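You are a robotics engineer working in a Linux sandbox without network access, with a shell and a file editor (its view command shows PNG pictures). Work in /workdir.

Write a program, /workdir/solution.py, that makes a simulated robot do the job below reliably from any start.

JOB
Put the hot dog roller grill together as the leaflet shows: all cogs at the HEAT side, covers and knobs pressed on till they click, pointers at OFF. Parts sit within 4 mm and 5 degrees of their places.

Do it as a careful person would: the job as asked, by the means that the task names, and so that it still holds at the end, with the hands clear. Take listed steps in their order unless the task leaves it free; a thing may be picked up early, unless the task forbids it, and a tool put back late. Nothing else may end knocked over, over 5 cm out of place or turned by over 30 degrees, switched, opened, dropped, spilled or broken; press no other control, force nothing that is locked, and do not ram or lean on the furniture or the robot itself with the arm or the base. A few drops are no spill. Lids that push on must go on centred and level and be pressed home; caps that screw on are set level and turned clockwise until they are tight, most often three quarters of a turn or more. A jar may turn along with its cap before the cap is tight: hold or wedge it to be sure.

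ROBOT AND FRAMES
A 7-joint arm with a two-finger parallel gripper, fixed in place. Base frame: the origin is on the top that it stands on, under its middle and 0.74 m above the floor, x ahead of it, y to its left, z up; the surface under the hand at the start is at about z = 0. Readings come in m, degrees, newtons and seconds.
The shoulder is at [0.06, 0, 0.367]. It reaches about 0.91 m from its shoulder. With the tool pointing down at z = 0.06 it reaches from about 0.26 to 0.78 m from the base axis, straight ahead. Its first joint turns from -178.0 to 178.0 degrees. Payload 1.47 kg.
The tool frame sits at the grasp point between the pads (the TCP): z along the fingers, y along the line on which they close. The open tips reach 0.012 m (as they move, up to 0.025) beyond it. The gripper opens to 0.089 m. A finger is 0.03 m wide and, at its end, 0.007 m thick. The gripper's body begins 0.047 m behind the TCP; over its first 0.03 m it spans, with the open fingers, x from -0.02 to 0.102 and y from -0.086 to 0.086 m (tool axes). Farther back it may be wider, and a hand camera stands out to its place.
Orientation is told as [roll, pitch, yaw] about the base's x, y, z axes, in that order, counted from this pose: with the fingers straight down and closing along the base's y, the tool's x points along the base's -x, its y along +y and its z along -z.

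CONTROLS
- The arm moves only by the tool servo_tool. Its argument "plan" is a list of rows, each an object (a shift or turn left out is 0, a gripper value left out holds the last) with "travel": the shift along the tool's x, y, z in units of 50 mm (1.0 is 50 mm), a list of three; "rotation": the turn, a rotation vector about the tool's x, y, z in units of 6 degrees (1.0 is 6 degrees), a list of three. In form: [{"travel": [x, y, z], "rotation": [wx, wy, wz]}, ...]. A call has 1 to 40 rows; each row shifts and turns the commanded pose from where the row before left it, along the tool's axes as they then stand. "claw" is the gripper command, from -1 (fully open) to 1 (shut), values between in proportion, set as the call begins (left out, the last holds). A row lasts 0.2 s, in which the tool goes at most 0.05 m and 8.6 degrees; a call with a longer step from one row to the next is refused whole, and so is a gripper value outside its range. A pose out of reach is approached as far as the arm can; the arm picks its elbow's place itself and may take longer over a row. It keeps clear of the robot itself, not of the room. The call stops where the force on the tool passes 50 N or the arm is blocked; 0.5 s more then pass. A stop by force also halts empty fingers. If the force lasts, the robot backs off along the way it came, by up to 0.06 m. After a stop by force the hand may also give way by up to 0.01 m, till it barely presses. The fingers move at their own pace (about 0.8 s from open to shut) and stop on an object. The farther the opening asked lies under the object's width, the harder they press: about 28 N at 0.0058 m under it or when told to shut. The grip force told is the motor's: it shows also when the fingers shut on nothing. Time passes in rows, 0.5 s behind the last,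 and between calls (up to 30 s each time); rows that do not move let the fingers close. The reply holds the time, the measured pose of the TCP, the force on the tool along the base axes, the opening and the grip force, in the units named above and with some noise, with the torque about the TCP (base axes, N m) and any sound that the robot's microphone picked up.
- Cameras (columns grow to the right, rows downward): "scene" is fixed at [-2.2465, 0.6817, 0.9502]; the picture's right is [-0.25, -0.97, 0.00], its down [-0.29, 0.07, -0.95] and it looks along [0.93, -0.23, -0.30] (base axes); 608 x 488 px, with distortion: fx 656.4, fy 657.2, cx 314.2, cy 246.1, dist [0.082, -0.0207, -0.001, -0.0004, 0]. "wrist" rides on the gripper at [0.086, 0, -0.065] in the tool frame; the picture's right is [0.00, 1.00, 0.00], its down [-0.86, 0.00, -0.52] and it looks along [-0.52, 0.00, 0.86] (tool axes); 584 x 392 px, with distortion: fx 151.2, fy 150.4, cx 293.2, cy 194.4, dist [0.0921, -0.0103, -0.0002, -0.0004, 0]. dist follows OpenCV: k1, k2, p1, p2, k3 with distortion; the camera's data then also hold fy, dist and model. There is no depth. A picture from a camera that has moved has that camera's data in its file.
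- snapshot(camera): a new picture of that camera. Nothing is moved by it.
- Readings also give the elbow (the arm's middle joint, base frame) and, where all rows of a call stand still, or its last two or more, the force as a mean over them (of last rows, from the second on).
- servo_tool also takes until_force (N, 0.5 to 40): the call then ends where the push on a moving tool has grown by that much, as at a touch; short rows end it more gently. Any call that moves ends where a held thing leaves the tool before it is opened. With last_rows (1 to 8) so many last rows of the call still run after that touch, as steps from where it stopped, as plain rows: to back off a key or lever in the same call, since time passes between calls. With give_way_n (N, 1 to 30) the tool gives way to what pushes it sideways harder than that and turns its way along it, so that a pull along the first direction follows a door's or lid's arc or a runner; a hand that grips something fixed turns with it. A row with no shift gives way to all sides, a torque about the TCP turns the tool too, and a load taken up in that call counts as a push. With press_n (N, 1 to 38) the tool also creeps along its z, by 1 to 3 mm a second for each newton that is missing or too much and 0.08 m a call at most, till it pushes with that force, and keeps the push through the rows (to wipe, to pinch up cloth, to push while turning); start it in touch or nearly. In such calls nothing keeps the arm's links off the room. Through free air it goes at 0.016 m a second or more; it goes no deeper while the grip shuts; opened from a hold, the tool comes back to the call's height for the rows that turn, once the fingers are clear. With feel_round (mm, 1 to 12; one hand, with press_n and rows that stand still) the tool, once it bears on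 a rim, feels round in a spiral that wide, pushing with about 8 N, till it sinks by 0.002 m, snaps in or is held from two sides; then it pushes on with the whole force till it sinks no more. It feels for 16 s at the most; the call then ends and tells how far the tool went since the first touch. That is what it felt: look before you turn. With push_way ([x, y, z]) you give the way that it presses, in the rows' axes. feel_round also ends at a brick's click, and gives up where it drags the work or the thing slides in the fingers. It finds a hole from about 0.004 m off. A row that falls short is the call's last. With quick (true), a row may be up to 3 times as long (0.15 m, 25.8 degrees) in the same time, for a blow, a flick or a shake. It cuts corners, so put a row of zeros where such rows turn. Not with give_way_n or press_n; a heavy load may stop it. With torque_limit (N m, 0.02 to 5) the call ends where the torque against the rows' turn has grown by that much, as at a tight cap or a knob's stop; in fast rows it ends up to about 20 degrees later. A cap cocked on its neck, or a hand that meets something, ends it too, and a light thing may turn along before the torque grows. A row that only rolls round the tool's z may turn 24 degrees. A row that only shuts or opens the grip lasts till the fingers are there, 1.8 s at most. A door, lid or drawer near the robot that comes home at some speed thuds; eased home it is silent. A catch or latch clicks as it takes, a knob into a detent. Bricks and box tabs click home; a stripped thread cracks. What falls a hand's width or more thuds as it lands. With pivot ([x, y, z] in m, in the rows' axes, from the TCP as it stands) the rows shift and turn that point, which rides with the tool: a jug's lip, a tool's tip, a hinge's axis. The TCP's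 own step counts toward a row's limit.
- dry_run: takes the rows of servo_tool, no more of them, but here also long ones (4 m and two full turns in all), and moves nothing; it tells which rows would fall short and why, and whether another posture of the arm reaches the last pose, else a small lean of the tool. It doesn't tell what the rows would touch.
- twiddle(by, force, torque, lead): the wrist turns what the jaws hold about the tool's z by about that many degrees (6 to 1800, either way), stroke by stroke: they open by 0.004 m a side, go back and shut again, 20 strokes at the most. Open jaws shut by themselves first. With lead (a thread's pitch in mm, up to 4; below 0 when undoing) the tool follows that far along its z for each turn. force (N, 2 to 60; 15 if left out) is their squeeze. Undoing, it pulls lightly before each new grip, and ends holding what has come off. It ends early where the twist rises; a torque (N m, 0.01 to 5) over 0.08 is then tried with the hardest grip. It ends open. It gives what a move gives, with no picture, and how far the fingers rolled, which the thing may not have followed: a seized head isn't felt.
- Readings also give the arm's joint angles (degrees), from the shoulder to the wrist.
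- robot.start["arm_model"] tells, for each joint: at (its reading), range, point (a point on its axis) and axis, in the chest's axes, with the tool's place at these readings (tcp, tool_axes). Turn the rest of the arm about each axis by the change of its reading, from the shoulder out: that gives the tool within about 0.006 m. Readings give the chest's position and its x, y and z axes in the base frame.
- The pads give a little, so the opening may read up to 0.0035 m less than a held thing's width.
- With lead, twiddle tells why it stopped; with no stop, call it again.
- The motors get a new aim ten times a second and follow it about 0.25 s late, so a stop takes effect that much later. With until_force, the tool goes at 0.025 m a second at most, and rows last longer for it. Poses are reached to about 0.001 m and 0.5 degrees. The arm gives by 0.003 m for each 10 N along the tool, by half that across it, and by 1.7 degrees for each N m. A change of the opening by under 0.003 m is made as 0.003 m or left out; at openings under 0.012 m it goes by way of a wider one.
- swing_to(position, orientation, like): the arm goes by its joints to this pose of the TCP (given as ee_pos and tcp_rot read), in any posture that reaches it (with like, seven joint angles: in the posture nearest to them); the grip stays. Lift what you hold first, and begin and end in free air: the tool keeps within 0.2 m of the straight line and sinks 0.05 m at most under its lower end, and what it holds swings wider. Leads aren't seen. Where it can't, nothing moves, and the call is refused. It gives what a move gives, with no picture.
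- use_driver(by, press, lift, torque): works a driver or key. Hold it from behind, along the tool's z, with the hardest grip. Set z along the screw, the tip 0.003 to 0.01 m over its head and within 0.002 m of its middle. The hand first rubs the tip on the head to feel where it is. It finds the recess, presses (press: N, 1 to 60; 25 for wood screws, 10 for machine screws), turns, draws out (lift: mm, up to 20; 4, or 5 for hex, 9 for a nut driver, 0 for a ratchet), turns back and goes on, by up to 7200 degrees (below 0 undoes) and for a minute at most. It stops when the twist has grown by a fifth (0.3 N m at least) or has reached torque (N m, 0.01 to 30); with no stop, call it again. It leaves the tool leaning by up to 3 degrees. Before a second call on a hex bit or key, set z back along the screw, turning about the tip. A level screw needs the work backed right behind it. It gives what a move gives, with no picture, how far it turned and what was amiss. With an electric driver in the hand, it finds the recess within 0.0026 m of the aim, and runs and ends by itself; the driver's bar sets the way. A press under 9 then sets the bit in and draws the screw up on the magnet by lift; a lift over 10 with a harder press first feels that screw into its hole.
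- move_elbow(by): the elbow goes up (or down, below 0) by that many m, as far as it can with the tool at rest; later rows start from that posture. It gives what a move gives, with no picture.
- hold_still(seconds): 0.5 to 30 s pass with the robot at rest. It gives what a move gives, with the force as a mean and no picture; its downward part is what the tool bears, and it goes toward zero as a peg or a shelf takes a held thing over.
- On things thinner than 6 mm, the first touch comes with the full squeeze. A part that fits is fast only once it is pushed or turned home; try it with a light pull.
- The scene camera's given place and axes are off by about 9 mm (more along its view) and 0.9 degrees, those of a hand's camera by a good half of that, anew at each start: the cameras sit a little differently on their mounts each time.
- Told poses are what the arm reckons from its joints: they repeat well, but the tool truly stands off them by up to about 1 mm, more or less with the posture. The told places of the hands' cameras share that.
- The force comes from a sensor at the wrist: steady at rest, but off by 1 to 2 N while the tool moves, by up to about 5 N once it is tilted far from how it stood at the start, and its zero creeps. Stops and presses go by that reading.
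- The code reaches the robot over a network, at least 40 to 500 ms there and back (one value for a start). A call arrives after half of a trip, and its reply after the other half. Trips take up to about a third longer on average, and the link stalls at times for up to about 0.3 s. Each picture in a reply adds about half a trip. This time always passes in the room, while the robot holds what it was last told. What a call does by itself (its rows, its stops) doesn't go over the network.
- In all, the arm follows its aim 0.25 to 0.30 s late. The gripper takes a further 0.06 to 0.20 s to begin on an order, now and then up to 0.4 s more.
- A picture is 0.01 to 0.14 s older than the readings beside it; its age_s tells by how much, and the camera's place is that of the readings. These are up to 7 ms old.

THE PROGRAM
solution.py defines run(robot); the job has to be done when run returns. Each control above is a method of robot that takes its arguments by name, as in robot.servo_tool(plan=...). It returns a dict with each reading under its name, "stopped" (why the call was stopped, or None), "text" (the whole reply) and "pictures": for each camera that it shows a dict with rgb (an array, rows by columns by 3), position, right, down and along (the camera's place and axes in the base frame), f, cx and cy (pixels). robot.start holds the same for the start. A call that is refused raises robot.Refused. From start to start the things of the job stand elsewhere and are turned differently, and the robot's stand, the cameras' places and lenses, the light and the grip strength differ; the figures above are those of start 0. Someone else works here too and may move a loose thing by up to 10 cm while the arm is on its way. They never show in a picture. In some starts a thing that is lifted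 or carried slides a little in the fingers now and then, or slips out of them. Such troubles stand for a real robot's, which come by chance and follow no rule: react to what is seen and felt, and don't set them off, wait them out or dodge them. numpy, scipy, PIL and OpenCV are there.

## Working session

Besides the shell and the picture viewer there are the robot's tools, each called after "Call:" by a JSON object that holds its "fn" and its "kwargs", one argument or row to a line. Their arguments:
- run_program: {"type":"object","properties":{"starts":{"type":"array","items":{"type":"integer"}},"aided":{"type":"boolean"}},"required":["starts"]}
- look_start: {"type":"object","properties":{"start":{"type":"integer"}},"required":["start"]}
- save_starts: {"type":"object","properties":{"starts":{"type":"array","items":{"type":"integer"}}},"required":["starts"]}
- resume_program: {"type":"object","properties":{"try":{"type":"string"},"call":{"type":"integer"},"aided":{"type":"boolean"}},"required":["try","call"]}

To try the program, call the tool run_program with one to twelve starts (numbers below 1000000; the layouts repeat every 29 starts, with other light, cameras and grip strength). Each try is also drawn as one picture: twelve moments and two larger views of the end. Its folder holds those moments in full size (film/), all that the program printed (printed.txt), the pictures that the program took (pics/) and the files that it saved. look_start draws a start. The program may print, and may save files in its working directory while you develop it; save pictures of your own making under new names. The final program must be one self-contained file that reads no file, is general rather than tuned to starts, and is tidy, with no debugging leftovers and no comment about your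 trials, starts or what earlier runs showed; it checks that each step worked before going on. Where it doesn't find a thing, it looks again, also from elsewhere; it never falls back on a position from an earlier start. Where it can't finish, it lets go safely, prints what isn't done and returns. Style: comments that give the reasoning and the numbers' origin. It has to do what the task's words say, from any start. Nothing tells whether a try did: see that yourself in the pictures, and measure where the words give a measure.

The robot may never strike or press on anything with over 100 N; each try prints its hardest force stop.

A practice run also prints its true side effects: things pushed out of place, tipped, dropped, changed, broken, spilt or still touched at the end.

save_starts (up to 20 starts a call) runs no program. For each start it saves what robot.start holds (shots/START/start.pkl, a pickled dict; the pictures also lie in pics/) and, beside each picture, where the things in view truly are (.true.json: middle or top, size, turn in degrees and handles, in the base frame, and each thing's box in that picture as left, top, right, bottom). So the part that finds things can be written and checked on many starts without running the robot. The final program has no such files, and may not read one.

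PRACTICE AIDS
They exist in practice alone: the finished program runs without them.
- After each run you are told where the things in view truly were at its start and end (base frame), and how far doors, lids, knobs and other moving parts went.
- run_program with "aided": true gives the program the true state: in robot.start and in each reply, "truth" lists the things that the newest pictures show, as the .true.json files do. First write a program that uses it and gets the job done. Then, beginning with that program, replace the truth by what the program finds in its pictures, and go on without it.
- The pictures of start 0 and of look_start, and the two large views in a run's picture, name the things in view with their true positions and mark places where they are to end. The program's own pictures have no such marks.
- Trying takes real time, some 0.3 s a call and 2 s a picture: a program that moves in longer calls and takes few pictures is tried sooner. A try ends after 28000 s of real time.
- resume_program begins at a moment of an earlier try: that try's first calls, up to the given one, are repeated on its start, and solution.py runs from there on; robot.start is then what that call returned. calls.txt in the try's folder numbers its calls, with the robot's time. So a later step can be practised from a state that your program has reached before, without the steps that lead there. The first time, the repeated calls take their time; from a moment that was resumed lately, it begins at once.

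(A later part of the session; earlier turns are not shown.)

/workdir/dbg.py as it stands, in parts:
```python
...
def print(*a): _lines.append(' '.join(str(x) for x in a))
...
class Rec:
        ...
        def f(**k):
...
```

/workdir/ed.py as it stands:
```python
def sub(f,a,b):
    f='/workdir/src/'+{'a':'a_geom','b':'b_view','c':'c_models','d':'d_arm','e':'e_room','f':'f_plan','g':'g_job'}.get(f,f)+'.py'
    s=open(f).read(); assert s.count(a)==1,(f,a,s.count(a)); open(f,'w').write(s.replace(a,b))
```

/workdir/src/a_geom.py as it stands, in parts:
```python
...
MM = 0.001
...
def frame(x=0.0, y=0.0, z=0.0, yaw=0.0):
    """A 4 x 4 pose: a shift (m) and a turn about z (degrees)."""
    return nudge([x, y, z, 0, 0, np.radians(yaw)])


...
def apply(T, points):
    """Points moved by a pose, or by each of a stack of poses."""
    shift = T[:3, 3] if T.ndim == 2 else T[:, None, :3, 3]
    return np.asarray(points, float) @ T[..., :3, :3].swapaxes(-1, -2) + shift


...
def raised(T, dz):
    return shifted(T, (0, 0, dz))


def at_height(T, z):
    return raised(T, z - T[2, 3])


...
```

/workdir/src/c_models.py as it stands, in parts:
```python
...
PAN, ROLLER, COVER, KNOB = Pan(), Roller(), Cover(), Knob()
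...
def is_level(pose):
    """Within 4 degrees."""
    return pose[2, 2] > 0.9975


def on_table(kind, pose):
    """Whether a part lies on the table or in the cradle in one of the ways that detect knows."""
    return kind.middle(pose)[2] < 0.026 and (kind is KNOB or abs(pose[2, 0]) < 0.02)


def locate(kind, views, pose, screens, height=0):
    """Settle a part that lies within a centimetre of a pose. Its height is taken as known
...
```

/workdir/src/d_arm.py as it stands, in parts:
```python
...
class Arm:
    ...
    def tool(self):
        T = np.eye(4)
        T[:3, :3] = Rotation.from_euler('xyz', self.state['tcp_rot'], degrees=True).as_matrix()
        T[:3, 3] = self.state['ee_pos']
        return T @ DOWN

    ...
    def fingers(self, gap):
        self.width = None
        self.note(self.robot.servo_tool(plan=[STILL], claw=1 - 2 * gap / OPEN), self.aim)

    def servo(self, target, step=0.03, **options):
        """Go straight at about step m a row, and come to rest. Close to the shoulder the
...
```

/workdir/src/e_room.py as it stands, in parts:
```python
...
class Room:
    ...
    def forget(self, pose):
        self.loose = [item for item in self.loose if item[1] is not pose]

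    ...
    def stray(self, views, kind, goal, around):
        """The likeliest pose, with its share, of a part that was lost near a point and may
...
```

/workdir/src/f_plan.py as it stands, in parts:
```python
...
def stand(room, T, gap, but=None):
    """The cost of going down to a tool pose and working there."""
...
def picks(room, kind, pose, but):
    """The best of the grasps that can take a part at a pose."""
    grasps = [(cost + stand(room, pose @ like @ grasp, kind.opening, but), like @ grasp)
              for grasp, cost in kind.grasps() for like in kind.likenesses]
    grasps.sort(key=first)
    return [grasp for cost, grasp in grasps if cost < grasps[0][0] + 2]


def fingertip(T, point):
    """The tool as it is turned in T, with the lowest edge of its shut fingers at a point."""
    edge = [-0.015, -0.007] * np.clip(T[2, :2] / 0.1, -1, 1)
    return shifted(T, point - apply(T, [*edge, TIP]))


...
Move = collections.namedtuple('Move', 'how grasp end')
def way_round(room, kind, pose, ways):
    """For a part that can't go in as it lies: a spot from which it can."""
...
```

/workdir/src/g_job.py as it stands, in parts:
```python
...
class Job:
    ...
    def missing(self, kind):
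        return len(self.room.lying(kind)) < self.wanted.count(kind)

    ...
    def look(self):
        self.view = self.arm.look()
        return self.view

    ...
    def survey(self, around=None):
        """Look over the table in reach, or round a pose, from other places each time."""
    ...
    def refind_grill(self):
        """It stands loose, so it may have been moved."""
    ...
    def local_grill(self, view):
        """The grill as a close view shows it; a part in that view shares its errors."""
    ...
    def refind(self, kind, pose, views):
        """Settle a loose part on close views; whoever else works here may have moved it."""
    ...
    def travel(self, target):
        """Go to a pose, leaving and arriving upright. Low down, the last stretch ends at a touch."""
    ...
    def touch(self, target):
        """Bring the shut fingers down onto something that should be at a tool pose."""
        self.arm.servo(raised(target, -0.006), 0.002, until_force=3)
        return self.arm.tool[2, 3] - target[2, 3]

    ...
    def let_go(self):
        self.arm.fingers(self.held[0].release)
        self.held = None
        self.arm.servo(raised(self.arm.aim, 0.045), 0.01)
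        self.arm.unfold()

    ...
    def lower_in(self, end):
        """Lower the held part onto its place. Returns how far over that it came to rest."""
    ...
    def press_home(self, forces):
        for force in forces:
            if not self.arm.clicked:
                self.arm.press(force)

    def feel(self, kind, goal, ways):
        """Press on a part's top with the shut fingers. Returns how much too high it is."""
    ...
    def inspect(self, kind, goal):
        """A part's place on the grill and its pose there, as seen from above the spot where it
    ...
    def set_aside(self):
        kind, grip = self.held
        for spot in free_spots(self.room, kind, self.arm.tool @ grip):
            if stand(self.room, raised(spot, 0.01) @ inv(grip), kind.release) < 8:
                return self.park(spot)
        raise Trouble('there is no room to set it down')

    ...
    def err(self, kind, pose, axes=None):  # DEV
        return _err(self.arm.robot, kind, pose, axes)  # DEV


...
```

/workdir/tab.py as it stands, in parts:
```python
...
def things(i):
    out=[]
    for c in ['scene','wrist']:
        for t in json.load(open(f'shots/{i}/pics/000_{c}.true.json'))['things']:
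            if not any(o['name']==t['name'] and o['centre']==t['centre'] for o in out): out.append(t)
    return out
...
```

```bash
cd /workdir && python3 - <<'E'
from ed import sub
sub('c','''        s = np.arange(-7, 7, 0.1)''','''        s = np.arange(-18, 14, 0.1)''')
sub('c','''        return pose @ frame(outward * s[peaks.argmax()] * MM), float(peaks.any())
''','''        if not peaks.any():
            raise Trouble('it does not sit in the fingers as it should')
        return pose @ frame(outward * s[peaks.argmax()] * MM), 1.0
''')
sub('c','''    ranges = {0: (15, 2.5), 1: (8, 2), 5: (4, 2)}''','''    ranges = {0: (22.5, 2.5), 1: (8, 2), 5: (4, 2)}''')
sub('d','''class Trouble(Exception):
    """A step did not go as planned; the caller looks again and retries."""


''','')
sub('a','''operator.itemgetter(1)
''','''operator.itemgetter(1)


class Trouble(Exception):
    """A step did not go as planned; the caller looks again and retries."""
''')
sub('f','''def picks(room, kind, pose, but):
    """The best of the grasps that can take a part at a pose."""
    grasps = [(cost + stand(room, pose @ like @ grasp, kind.opening, but), like @ grasp)
              for grasp, cost in kind.grasps() for like in kind.likenesses]
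    grasps.sort(key=first)
    return [grasp for cost, grasp in grasps if cost < grasps[0][0] + 2]
''','''def picks(room, kind, pose, limit=np.inf):
    """The best of the grasps that can take a part at a pose for less than some cost."""
    grasps = [(cost + stand(room, pose @ like @ grasp, kind.opening, pose), like @ grasp)
              for grasp, cost in kind.grasps() for like in kind.likenesses]
    grasps.sort(key=first)
    return [grasp for cost, grasp in grasps if cost < min(grasps[0][0] + 2, limit)]
''')
sub('f','''    grasps = picks(room, COVER, pose, pose)''','''    grasps = picks(room, COVER, pose)''')
sub('f','''def way_round(room, kind, pose, ways):
    """For a part that can't go in as it lies: a spot from which it can."""
    grasps = picks(room, kind, pose, pose)
    for bound in (6, np.inf):
''','''def way_round(room, kind, pose, ways, cost):
    """For a part that goes in only at some cost as it lies: a spot from which it goes in better.
    The detour itself counts 6."""
    gain = cost - ways[0][0] - 6
    grasps = picks(room, kind, pose, gain) if gain > 0 else []
    for bound in (6, gain) if gain > 6 else (6,):
''')
sub('f','''        # One that leans is laid flat first, where it can be seen exactly.
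        move = Move('fit', grasp, end) if cost < np.inf and is_level(pose) else way_round(room, kind, pose, ways)
''','''        if not (on_table(kind, pose) and is_level(pose)):
            cost = np.inf       # it is laid on the table first, where it can be seen exactly
        move = way_round(room, kind, pose, ways, cost) or (cost < np.inf and Move('fit', grasp, end))
''')
sub('g','''        guesses = [at_height(pose, z) for z in kind.heights] if plain and kind.rest else [pose]
        found, share = max((locate(kind, views, T, screens) for T in guesses), key=lambda f: f[1])
''','''        found, share = locate(kind, views, pose, screens)
''')
sub('g','''            self.room.forget(pose)
            self.room.mirages.append(pose)
            raise Trouble('it is not where it was seen')
''','''            self.give_up(pose)

    def give_up(self, pose):
        self.room.forget(pose)
        self.room.mirages.append(pose)
        raise Trouble('it is not where it was seen')
''')
sub('g','''    def touch(self, target):
        """Bring the shut fingers down onto something that should be at a tool pose."""
        self.arm.servo(raised(target, -0.006), 0.002, until_force=3)
        return self.arm.tool[2, 3] - target[2, 3]

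    # ------------------------------------------------------------ picking
''','''    def touch(self, target, depth=0.006):
        """Bring the shut fingers down onto something that should be at a tool pose, or at most
        some depth lower. Returns how much higher it is; the pads and the arm give by 1 mm."""
        self.arm.servo(raised(target, -depth), 0.002, until_force=3)
        return self.arm.tool[2, 3] - target[2, 3] + 0.001

    # ------------------------------------------------------------ picking

    def sound(self, pose):
        """Feel how high a roller under the hand lies. In the cradle it looks much as it does
        on the table, 10 mm lower."""
        arm, over = self.arm, self.arm.aim
        along = np.clip((over - pose)[:2, 3] @ pose[:2, 0], -0.07, 0.07)
        target = fingertip(over, apply(pose, [along, 0, 0]) + [0, 0, ROLLER.top])
        arm.fingers(0)
        arm.servo(raised(target, 0.025))
        high = self.touch(target, 0.018)
        arm.servo(over)
        print('  sounded', round(high / MM, 1), self.err(ROLLER, raised(pose, high)))  # DEV
        if high < -0.015:
            self.give_up(pose)
        pose[2, 3] += high
''')
sub('g','''        self.refind(kind, pose, views)
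        move = plan(pose)
''','''        self.refind(kind, pose, views)
        if kind is ROLLER:
            self.sound(pose)
        move = plan(pose)
''')
sub('g','''        print('  felt', round(high / MM, 1), arm.clicked)  # DEV''','''        if abs(high) > 0.0015 or kind.clicks: print('  felt', round(high / MM, 1), arm.clicked)  # DEV''')
sub('g','''            self.travel(vantage)
            place = self.local_grill(self.look()) @ goal
''','''            try:
                self.travel(vantage)
            except Trouble:
                continue
            place = self.local_grill(self.look()) @ goal
''')
sub('g','''        """Fit the held part and check it. One that isn't right counts as loose again."""
        arm, room = self.arm, self.room
        kind = self.held[0]
        high = self.lower_in(end)
        if kind.clicks:
            # Knobs click by 18 N and covers by 24; from 28 on they slide in the fingers.
            self.press_home((14, 20, 26))
        self.let_go()
        place, pose = self.inspect(kind, goal)
''','''        kind = self.held[0]
        self.lower_in(end)
        if kind.clicks:
            # Knobs click by 18 N and covers by 24; from 28 on they slide in the fingers.
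            self.press_home((14, 20, 26))
        self.let_go()
        self.check(kind, goal, ways)

    def check(self, kind, goal, ways):
        """Tick off a part that is right in its place. One that isn't counts as loose again."""
        arm, room = self.arm, self.room
        place, pose = self.inspect(kind, goal)
''')
sub('g','''        elif good and kind is ROLLER and abs(high) > 0.0025:
            # It has slid in the fingers, or an axle hangs on a block, 14 mm up.
            good = abs(self.feel(kind, goal, ways)) < 0.003
        if good:
            room.placed.append((kind, goal))
''','''        elif good and kind is ROLLER:
            # An axle may hang on a block, 14 mm up.
            good = abs(self.feel(kind, goal, ways)) < 0.003
        if good:
            room.placed.append((kind, goal))
            arm.clicked = False
''')
sub('g','''        """Lower the held part onto its place. Returns how far over that it came to rest."""''','''        """Lower the held part onto its place."""''')
sub('g','''                return arm.tool[2, 3] - target[2, 3]
        room.failures''','''                return
        room.failures''')
sub('g','''    def survey(self, around=None):
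        """Look over the table in reach, or round a pose, from other places each time."""''','''    def survey(self, around=None, fallen=False):
        """Look over the table in reach, or round a pose, from other places each time. A fallen
        part is also looked for on top of other things."""''')
sub('g','''        near = room.grill if around is None else around
        strays = room.stray(views, kind, goal, near[:3, 3]) if self.missing(kind) else ()
''','''        strays = room.stray(views, kind, goal, middle) if fallen and self.missing(kind) else ()
''')
sub('g','''        at_grill = self.focus is room.grill
        if self.held and arm.width:
            self.set_aside()
''','''        at_grill = fallen = self.focus is room.grill
        if self.held and arm.width:
            self.set_aside()
''')
sub('g','''            self.held = None
            arm.fingers(0)
        if at_grill:
            self.refind_grill()
        for around in (self.focus, None, room.grill if self.lost is None else self.lost):
            self.survey(around)
            if not self.missing(kind):
                break
''','''            self.held, fallen = None, True
            arm.fingers(0)
        if at_grill:
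            self.refind_grill()
        last = room.grill if self.lost is None else self.lost
        for around, fallen in ((self.focus, fallen), (None, False), (last, True)):
            self.survey(around, fallen and around is not None)
            if not self.missing(kind):
                break
''')
E
grep -n "def step" -A18 src/g_job.py
```

```text
428:    def step(self):
429-        """One move toward fitting the next part."""
430-        room, self.focus = self.room, None
431-        kind, goal = STEPS[len(room.placed)]
432-        ways = ways_in(room, kind, goal)
433-        if not ways:
434-            raise Trouble('the hand cannot get to its place')
435-        if not room.lying(kind):
436-            raise Trouble('it is not to be seen')
437-        # One that lies on the grill or on top of others is in the way, so it goes first.
438-        pose = min(room.lying(kind), key=lambda T: (-max(kind.middle(T)[2], 0.026),
439-                                                    best_way(room, kind, T, ways)[0]))
440-        move = self.handle(kind, pose, functools.partial(next_move, room, kind, ways=ways))
441-        if move.how == 'fit':
442-            self.put_in(goal, move.end, ways)
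443-
444-    def work(self):
445-        """Go through the steps; a part is given up after 12 moves that didn't fit it."""
446-        troubled, tries = False, collections.Counter()
```

```bash
cd /workdir && cat build.sh && sh build.sh && wc -l src/*.py solution.py && cat src/a_geom.py src/b_view.py
```

```text
cd /workdir; cat src/[a-y]_*.py dbg.py > solution.py; python3 -m py_compile solution.py
   108 src/a_geom.py
   328 src/b_view.py
   456 src/c_models.py
   210 src/d_arm.py
   154 src/e_room.py
   332 src/f_plan.py
   488 src/g_job.py
  2137 solution.py
  4213 total
import collections
import contextlib
import copy
import functools
import itertools
import operator

import cv2
import numpy as np
from scipy.ndimage import gaussian_filter, gaussian_filter1d, map_coordinates
from scipy.optimize import least_squares
from scipy.spatial.transform import Rotation

MM = 0.001
first, second = operator.itemgetter(0), operator.itemgetter(1)


class Trouble(Exception):
    """A step did not go as planned; the caller looks again and retries."""


# ---------------------------------------------------------------- frames

def frame(x=0.0, y=0.0, z=0.0, yaw=0.0):
    """A 4 x 4 pose: a shift (m) and a turn about z (degrees)."""
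    return nudge([x, y, z, 0, 0, np.radians(yaw)])


def nudge(v):
    """A 4 x 4 pose from a shift (m) and a rotation vector (rad)."""
    T = np.eye(4)
    T[:3, :3] = Rotation.from_rotvec(v[3:]).as_matrix()
    T[:3, 3] = v[:3]
    return T


def tilt(about_x=0.0, about_y=0.0):
    return nudge([0, 0, 0, np.radians(about_x), np.radians(about_y), 0])


def apply(T, points):
    """Points moved by a pose, or by each of a stack of poses."""
    shift = T[:3, 3] if T.ndim == 2 else T[:, None, :3, 3]
    return np.asarray(points, float) @ T[..., :3, :3].swapaxes(-1, -2) + shift


inv = np.linalg.inv


def shifted(T, by):
    """A pose shifted along the base's axes."""
    T = T.copy()
    T[:3, 3] += by
    return T


def raised(T, dz):
    return shifted(T, (0, 0, dz))


def at_height(T, z):
    return raised(T, z - T[2, 3])


def heading(v):
    return np.degrees(np.arctan2(v[1], v[0]))


def apart(A, B):
    """Distance (m) and angle (degrees) between two poses."""
    turn = Rotation.from_matrix(A[:3, :3].T @ B[:3, :3]).magnitude()
    return np.linalg.norm(A[:3, 3] - B[:3, 3]), np.degrees(turn)


def box(xs, ys, zs):
    """Lower and upper corner (m) of a box whose ranges are given in mm."""
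    return np.sort(np.array([xs, ys, zs], float).T, axis=0) * MM


def corners(b):
    return np.array(list(itertools.product(*b.T)))


def filled(b, spacing):
    """A grid of points through a box, its faces included."""
    return np.array(list(itertools.product(
        *[np.linspace(lo, hi, int((hi - lo) / spacing) + 2) for lo, hi in b.T])))


def ring(radius, z, x=0.0, y=0.0, n=32):
    """Corners (m) of a level circle given in mm, counter-clockwise from above."""
    a = np.arange(n) * 2 * np.pi / n
    return np.c_[x + radius * np.cos(a), y + radius * np.sin(a), np.full(n, z)] * MM


def distance(points, T, b):
    """How far points are from the box b that stands at the pose T; below 0 inside."""
    d = abs((points - T[:3, 3]) @ T[:3, :3] - b.mean(0)) - (b[1] - b[0]) / 2
    return np.linalg.norm(np.maximum(d, 0), axis=-1) + np.minimum(d.max(-1), 0)


def crosses(start, ends, b):
    """Which lines from start to ends pass through the box b."""
    d = ends - start
    d = np.where(np.abs(d) < 1e-9, 1e-9, d)
    t0, t1 = (b[0] - start) / d, (b[1] - start) / d
    enter, leave = np.minimum(t0, t1).max(-1), np.maximum(t0, t1).min(-1)
    return (enter < leave) & (enter < 1) & (leave > 0)


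# ---------------------------------------------------------------- pictures

def hand_boxes(gap):
    """Boxes (tool frame) that hold all of the hand that the wrist camera can see."""
    half = gap / 2 / MM
    parts = [box((-40, 30), (-90, 90), (-200, -40))]
    for s in (-1, 1):
        parts.append(box((-18, 18), (s * (half - 1.5), s * (half + 15)), (-45, 28)))
        parts.append(box((-15, 15), (s * (half - 1.5), s * (half + 45)), (-60, -12)))
    return parts


def sample(image, uv):
    """An image's values at a table of pixels."""
    return cv2.remap(image, uv.astype(np.float32), None, cv2.INTER_LINEAR)


class View:
    """A wrist picture with its lens, and the hand's state when it was taken."""

    def __init__(self, picture, tool, gap, mount):
        self.rgb = picture['rgb'].astype(np.float32)
        axes = np.array([picture['right'], picture['down'], picture['along']], float).T
        self.told = np.eye(4)
        self.told[:3, :3] = Rotation.from_matrix(axes).as_matrix()
        self.told[:3, 3] = picture['position']
        self.focal = np.array([picture['f'], picture['fy']])
        self.centre = np.array([picture['cx'], picture['cy']])
        self.dist = picture['dist']
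        self.tool, self.gap = tool, gap
        self.mount = mount      # the mount's error; all views share this one array
        r, g, b = self.rgb.transpose(2, 0, 1)
        # Red paint is dark in green; black plastic is dark in red; steel has none of the
        # tint of the table or the paint, in light or in shade. Before an unknown background
        # any change of colour counts.
        self.channels = {'green': g, 'red': r, 'tint': 250 * np.log((r + g + 16) / (2 * b + 16)),
                         'any': 18 * np.sqrt(self.rgb)}
        self.slopes = {}

    @property
    def eye(self):
        return self.told @ self.mount

    def imagined(self, tool):
        """The same camera with the hand at another pose, to tell what it would see."""
        other = copy.copy(self)
        other.tool, other.told = tool, tool @ inv(self.tool) @ self.told
        return other

    def lens(self, q):
        """Pixels of points in the camera's frame; far off the picture if out of view."""
        depth = np.maximum(q[..., 2], 1e-4)
        x, y = q[..., 0] / depth, q[..., 1] / depth
        r2 = x * x + y * y
        k1, k2, p1, p2 = self.dist[:4]
        g = 1 + k1 * r2 + k2 * r2 * r2
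        uv = np.stack([x * g + 2 * p1 * x * y + p2 * (r2 + 2 * x * x),
                       y * g + p1 * (r2 + 2 * y * y) + 2 * p2 * x * y], -1)
        return np.where(r2[..., None] < 5, uv * self.focal + self.centre, -1000.0)

    def pixels(self, points):
        return self.lens(apply(inv(self.eye), points))

    def read(self, channel, points):
        uv = self.pixels(points)
        return map_coordinates(self.channels[channel], [uv[..., 1], uv[..., 0]], order=1)

    def steepness(self, channel, uv, normal):
        """How fast a channel rises along normals at pixels; for 'any', how much faster the
        colour changes along them than across."""
        if channel not in self.slopes:
            gy, gx = np.gradient(cv2.GaussianBlur(self.channels[channel], (0, 0), 1.3), axis=(0, 1))
            self.slopes[channel] = np.dstack([gx, gy] if gx.ndim == 2 else
                                             [(a * b).mean(2) for a, b in ((gx, gx), (gx, gy), (gy, gy))])
        slope = sample(self.slopes[channel], uv)
        if channel != 'any':
            return (slope * normal).sum(-1)
        x, y = normal.T
        along, across = (np.sqrt(abs((slope * np.c_[a * a, 2 * a * b, b * b]).sum(-1))) for a, b in ((x, y), (y, -x)))
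        return along - 2 * across

    def sees(self, points, screens=(), margin=3):
        """Which points are in the picture and behind neither the hand nor a (pose, box)."""
        uv = self.pixels(points)
        size = np.array(self.rgb.shape[1::-1])
        seen = ((uv > margin) & (uv < size - 1 - margin)).all(-1)
        for T, b in [(self.tool, b) for b in hand_boxes(self.gap)] + list(screens):
            back = inv(T)
            seen &= ~crosses(apply(back, self.eye[:3, 3]), apply(back, points), b)
        return seen


def outline(points, to_camera):
    """The silhouette of a convex solid, as edges with the solid on their dark side."""
    q = apply(to_camera, points)
    flat = (q[:, :2] / np.maximum(q[:, 2:], 1e-3)).astype(np.float32)
    return loop(points[cv2.convexHull(flat, clockwise=True, returnPoints=False)[:, 0]])


def loop(points):
    return np.stack([points, np.roll(points, -1, 0)], 1)


def edge_points(edges, spacing):
    """Evenly spread points on edges (n x 2 x 3), and the edges' directions there."""
    along = edges[:, 1] - edges[:, 0]
    length = np.linalg.norm(along, axis=1)
    ends = np.cumsum(length)
    s = np.arange(spacing / 2, ends[-1], spacing)
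    i = np.searchsorted(ends, s)
    way = along[i] / length[i, None]
    return edges[i, 1] - way * (ends[i] - s)[:, None], way


def visible_edges(view, model, pose, screens):
    """For each group of a model's edges its channel, the points that the view shows
    (in the model's frame) and their normals in the picture, from dark to light.

    A model maps the pose in the camera's frame to groups of (channel, edges,
    spacing of the points, boxes of its own that can hide them).
    """
    M = inv(view.eye) @ pose
    for channel, edges, spacing, own in model(M):
        P, way = edge_points(edges, spacing)
        keep = view.sees(apply(pose, P), [(pose, b) for b in own] + list(screens))
        if keep.any():
            P, way = P[keep], way[keep]
            along = view.lens(apply(M, P + 1e-5 * way)) - view.lens(apply(M, P))
            yield channel, P, along[:, ::-1] * [-1, 1] / np.linalg.norm(along, axis=1)[:, None]


def find_edges(view, channel, uv, normal, reach):
    """For each pixel the offset along its normal to the next step from dark to light."""
    s = np.arange(-reach - 2, reach + 2.01, 0.5)
    side = normal[:, ::-1] * [1, -1]
    at = (uv[:, None, None] + s[:, None, None] * normal[:, None, None]
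          + np.array([-1, 0, 1])[:, None] * side[:, None, None])
    profile = np.array([map_coordinates(plane, [at[..., 1], at[..., 0]], order=1, mode='nearest').mean(-1)
                        for plane in np.moveaxis(np.atleast_3d(view.channels[channel]), 2, 0)])
    slope = 2 * gaussian_filter1d(profile, 1.3, axis=2, order=1, mode='nearest')
    slope = np.sqrt(np.mean(slope ** 2, 0)) if channel == 'any' else slope[0]
    peak = (slope >= np.roll(slope, 1, 1)) & (slope > np.roll(slope, -1, 1)) & (abs(s) <= reach)
    merit = np.where(peak, np.sqrt(np.maximum(slope, 0)) * np.exp(-(s / reach) ** 2), 0)
    k = np.clip(merit.argmax(1), 1, len(s) - 2)
    rows = np.arange(len(k))
    a, b, c = slope[rows, k - 1], slope[rows, k], slope[rows, k + 1]
    offset = s[k] + 0.25 * (a - c) / np.minimum(a - 2 * b + c, -1e-6)
    # Grain makes slopes of about 2 levels a pixel; from 15 on an edge counts in full.
    weight = np.clip((b - 3) / 12, 0, 1) * (merit.max(1) > 0)
    return np.where(weight > 0, offset, 0), weight


def measure(view, model, pose, reach, screens):
    """Edge offsets (px) of a model in a view, their weights, and their derivatives
    by a nudge of the thing (6) and of the camera's mount (6)."""
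    M = inv(view.eye) @ pose
    for channel, P, normal in visible_edges(view, model, pose, screens):
        Q = apply(M, P)
        uv = view.lens(Q)
        offset, weight = find_edges(view, channel, uv, normal, reach)
        J = np.stack([((view.lens(Q + e) - uv) * normal).sum(1)
                      for e in 1e-5 * np.eye(3)], -1) / 1e-5
        own = J @ M[:3, :3]
        yield np.c_[offset, weight, own, np.cross(P, own), -J, -np.cross(Q, J)]


def fit(views, model, pose, spread, reaches=(3, 2, 1.5), screens=(), axes=None, calibrate=False):
    """Settle a model on the edges in some views.

    spread tells how far the pose may be off along and about its own axes, or those
    of the frame axes (mm, degrees; 0 holds it fixed). With calibrate the camera's
    mount is fitted too.
    Returns the pose and the share of the visible edges that lie where they should.
    """
    sigma = np.r_[spread, [10, 10, 10, 1, 1, 1] if calibrate else np.zeros(6)]
    sigma = np.diag(sigma * np.tile(np.repeat([MM, np.radians(1)], 3), 2))
    if axes is not None:
        R, p = (inv(pose) @ axes)[:3, :3], (inv(pose) @ axes)[:3, 3]
        sigma[:6] = np.block([[R, np.cross(p, R.T).T], [0 * R, R]]) @ sigma[:6]
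    moved = np.zeros(12)        # in units of sigma
    for reach in reaches:
        m = np.vstack([np.zeros((0, 14))] + [rows for v in views for rows in measure(v, model, pose, reach, screens)])
        if len(m) < 12:
            return pose, 0.0
        offset, weight, A = m[:, 0], m[:, 1], m[:, 2:] @ sigma
        step = np.zeros(12)
        for scale in np.geomspace(reach / 2, 0.5, 6):
            # Neighbouring points share their errors, so each counts as if 1 px unsure.
            w = weight / (1 + ((offset - A @ step) / scale) ** 2)
            step = np.linalg.solve(A.T @ (A * w[:, None]) + np.eye(12),
                                   A.T @ (w * offset) - moved)
        moved += step
        pose = pose @ nudge(sigma[:6] @ step)
        if calibrate:
            views[0].mount[:] = views[0].mount @ nudge(sigma[6:] @ step)
    return pose, np.mean((weight > 0.1) & (abs(offset - A @ step) < 0.9))


def search(views, model, pose, ranges, screens=(), axes=None):
    """The pose on a grid round the given one whose edges match the pictures best, and its score.

    ranges maps an axis (0 to 5) of the pose, or of the frame axes, to (reach, step)
    in mm or degrees.
    """
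    axes = pose if axes is None else axes
    steps = [np.arange(-ranges[k][0], ranges[k][0] + 1e-6, ranges[k][1]) if k in ranges
             else [0.0] for k in range(6)]
    grid = np.array(list(itertools.product(*steps)))
    turns = Rotation.from_rotvec(grid[:, 3:], degrees=True).as_matrix()
    score = np.zeros(len(grid))
    for view in views:
        M = inv(view.eye) @ axes
        for channel, P, normal in visible_edges(view, model, pose, screens):
            P, normal = apply(inv(axes) @ pose, P[::2]), normal[::2]
            uv = view.lens(apply(M, P @ turns.transpose(0, 2, 1) + grid[:, None, :3] * MM))
            score += np.sqrt(np.clip(view.steepness(channel, uv, normal) - 1, 0, 16)).sum(1)
    best = grid[score.argmax()]
    return axes @ nudge(np.r_[best[:3] * MM, np.radians(best[3:])]) @ inv(axes) @ pose, score.max()


# ---------------------------------------------------------------- maps of the table

def ramp(value, zero, one):
    return np.clip((value - zero) / (one - zero), 0, 1)


def hues(view):
    """Log ratios red to green and green to blue; shade and exposure leave them alone."""
    logs = np.log(cv2.GaussianBlur(view.rgb, (0, 0), 0.7) + 8)
    return logs[..., 0] - logs[..., 1], logs[..., 1] - logs[..., 2]


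def table_hue(views):
    """The hue of the table in this light: that of the yellowest fifth of the pixels."""
    a, b = np.hstack([np.reshape(hues(v), (2, -1)) for v in views])
    yellow = b - abs(a - 0.15)
    most = yellow > np.percentile(yellow, 80)
    return np.median(a[most]), np.median(b[most])


class Ground:
    """A square map of a level plane, merged from views. Each cell tells from 0 to 1
    how solid (unlike the table), red and dark it looks, and whether any view shows
    bare table there."""

    def __init__(self, views, hue, middle, half, z=0.014, cell=0.004, screens=()):
        s = np.arange(-half, half, cell)
        self.cell, self.origin = cell, np.asarray(middle[:2]) - half
        x, y = np.meshgrid(middle[0] + s, middle[1] + s, indexing='ij')
        self.points = np.dstack([x, y, np.full_like(x, z)])
        self.bare = np.zeros(x.shape, bool)
        total, sums = np.zeros(x.shape), np.zeros((3,) + x.shape)
        for view in views:
            uv = view.pixels(self.points)
            seen = uv[..., 0] > 0
            seen[seen] = view.sees(self.points[seen], screens)
            classes = sample(self.classify(view, hue), uv).transpose(2, 0, 1)
            self.bare |= seen & (classes[0] < 0.3)
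            # Near views are the sharpest and the least slanted.
            weight = seen / np.linalg.norm(self.points - view.eye[:3, 3], axis=-1) ** 8
            total += weight
            sums += weight * classes
        self.seen = total > 0
        self.solid, self.red, self.dark = sums / np.maximum(total, 1e-9)

    @staticmethod
    def classify(view, hue):
        # Grey things lie about 0.42 under the table in green to blue, the paint more
        # than 0.6 over it in red to green. Shadows keep 40 % of the table's brightness.
        a, b = hues(view)
        yellow = ramp(b - hue[1], -0.3, -0.15) * ramp(a - hue[0], 0.45, 0.25)
        bright = view.channels['red'] / np.average(view.channels['red'], weights=yellow + 1e-6)
        return np.dstack([1 - yellow * ramp(bright, 0.22, 0.35), ramp(a - hue[0], 0.25, 0.6),
                          ramp(bright, 0.6, 0.35)]).astype(np.float32)

    def read(self, layer, points):
        cells = (np.asarray(points)[..., :2] - self.origin) / self.cell
        return map_coordinates(layer, np.moveaxis(cells, -1, 0), order=1, mode='nearest')

    def match(self, layer, length, width, yaws, count):
        """The best places (x, y, yaw) for a rectangle (m) that is filled in a layer,
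        with that layer empty round it."""
        n = int((np.hypot(length, width) / 2 + 0.025) / self.cell)
        offsets = np.dstack([*np.mgrid[-n:n + 1, -n:n + 1], np.zeros((2 * n + 1,) * 2)]) * self.cell

        def outside(points, T):
            return (abs(apply(inv(T), points)[..., :2]) - [length / 2, width / 2]).max(-1)

        layer = np.where(self.seen, layer, 0.3).astype(np.float32)
        scores = []
        for yaw in yaws:
            d = outside(offsets, frame(yaw=yaw))
            core, band = 1.0 * (d < -0.003), 1.0 * ((d > 0.005) & (d < 0.018))
            scores.append(cv2.filter2D(layer, -1, core / core.sum() - band / band.sum()))
        best, which = np.max(scores, 0), np.argmax(scores, 0)
        places = []
        while len(places) < count and best.max() > 0.15:
            at = np.unravel_index(best.argmax(), best.shape)
            places.append((*self.points[at][:2], yaws[which[at]]))
            best[outside(self.points, frame(*places[-1][:2], 0, places[-1][2])) < 0.01] = 0
        return places


def black_spots(views, hue, middle, screens, known, backdrops):
    """Points in the black things within 26 cm of a place, the plainest first: cells that look
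    black in all views, lie in no known (pose, box), and are seen before no black backdrop."""
    shape = (105, 105, 32)
    grid = np.moveaxis(np.indices(shape), 0, -1) * 0.005 + [middle[0] - 0.26, middle[1] - 0.26, 0.007]
    black, count = np.ones(shape), np.zeros(shape)
    for view in views:
        solid, red, dark = Ground.classify(view, hue).transpose(2, 0, 1)
        seen = black > 0
        seen[seen] = view.sees(grid[seen], screens)
        at = view.pixels(grid[seen]).T[::-1]
        black[seen] = np.minimum(black[seen], map_coordinates(solid * dark * (1 - red), at, order=1))
        seen &= black > 0
        count[seen] += view.sees(3 * grid[seen] - 2 * view.eye[:3, 3], backdrops)
    left = (black > 0) & (count >= 2)
    left[left] = np.min([distance(grid[left], T, b) for T, b in known], 0) > 0.003
    # Parts are thin; what is black all round is a shadow or a view of the stand.
    black = gaussian_filter(left * black * count, 1) - 2 * gaussian_filter(left * black * count, (4, 4, 1))
    spots = []
    while len(spots) < 8 and black.max() > 0.15:
        spots.append(grid[np.unravel_index(black.argmax(), shape)])
        black[np.linalg.norm(grid - spots[-1], axis=-1) < 0.035] = 0
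    return spots
```

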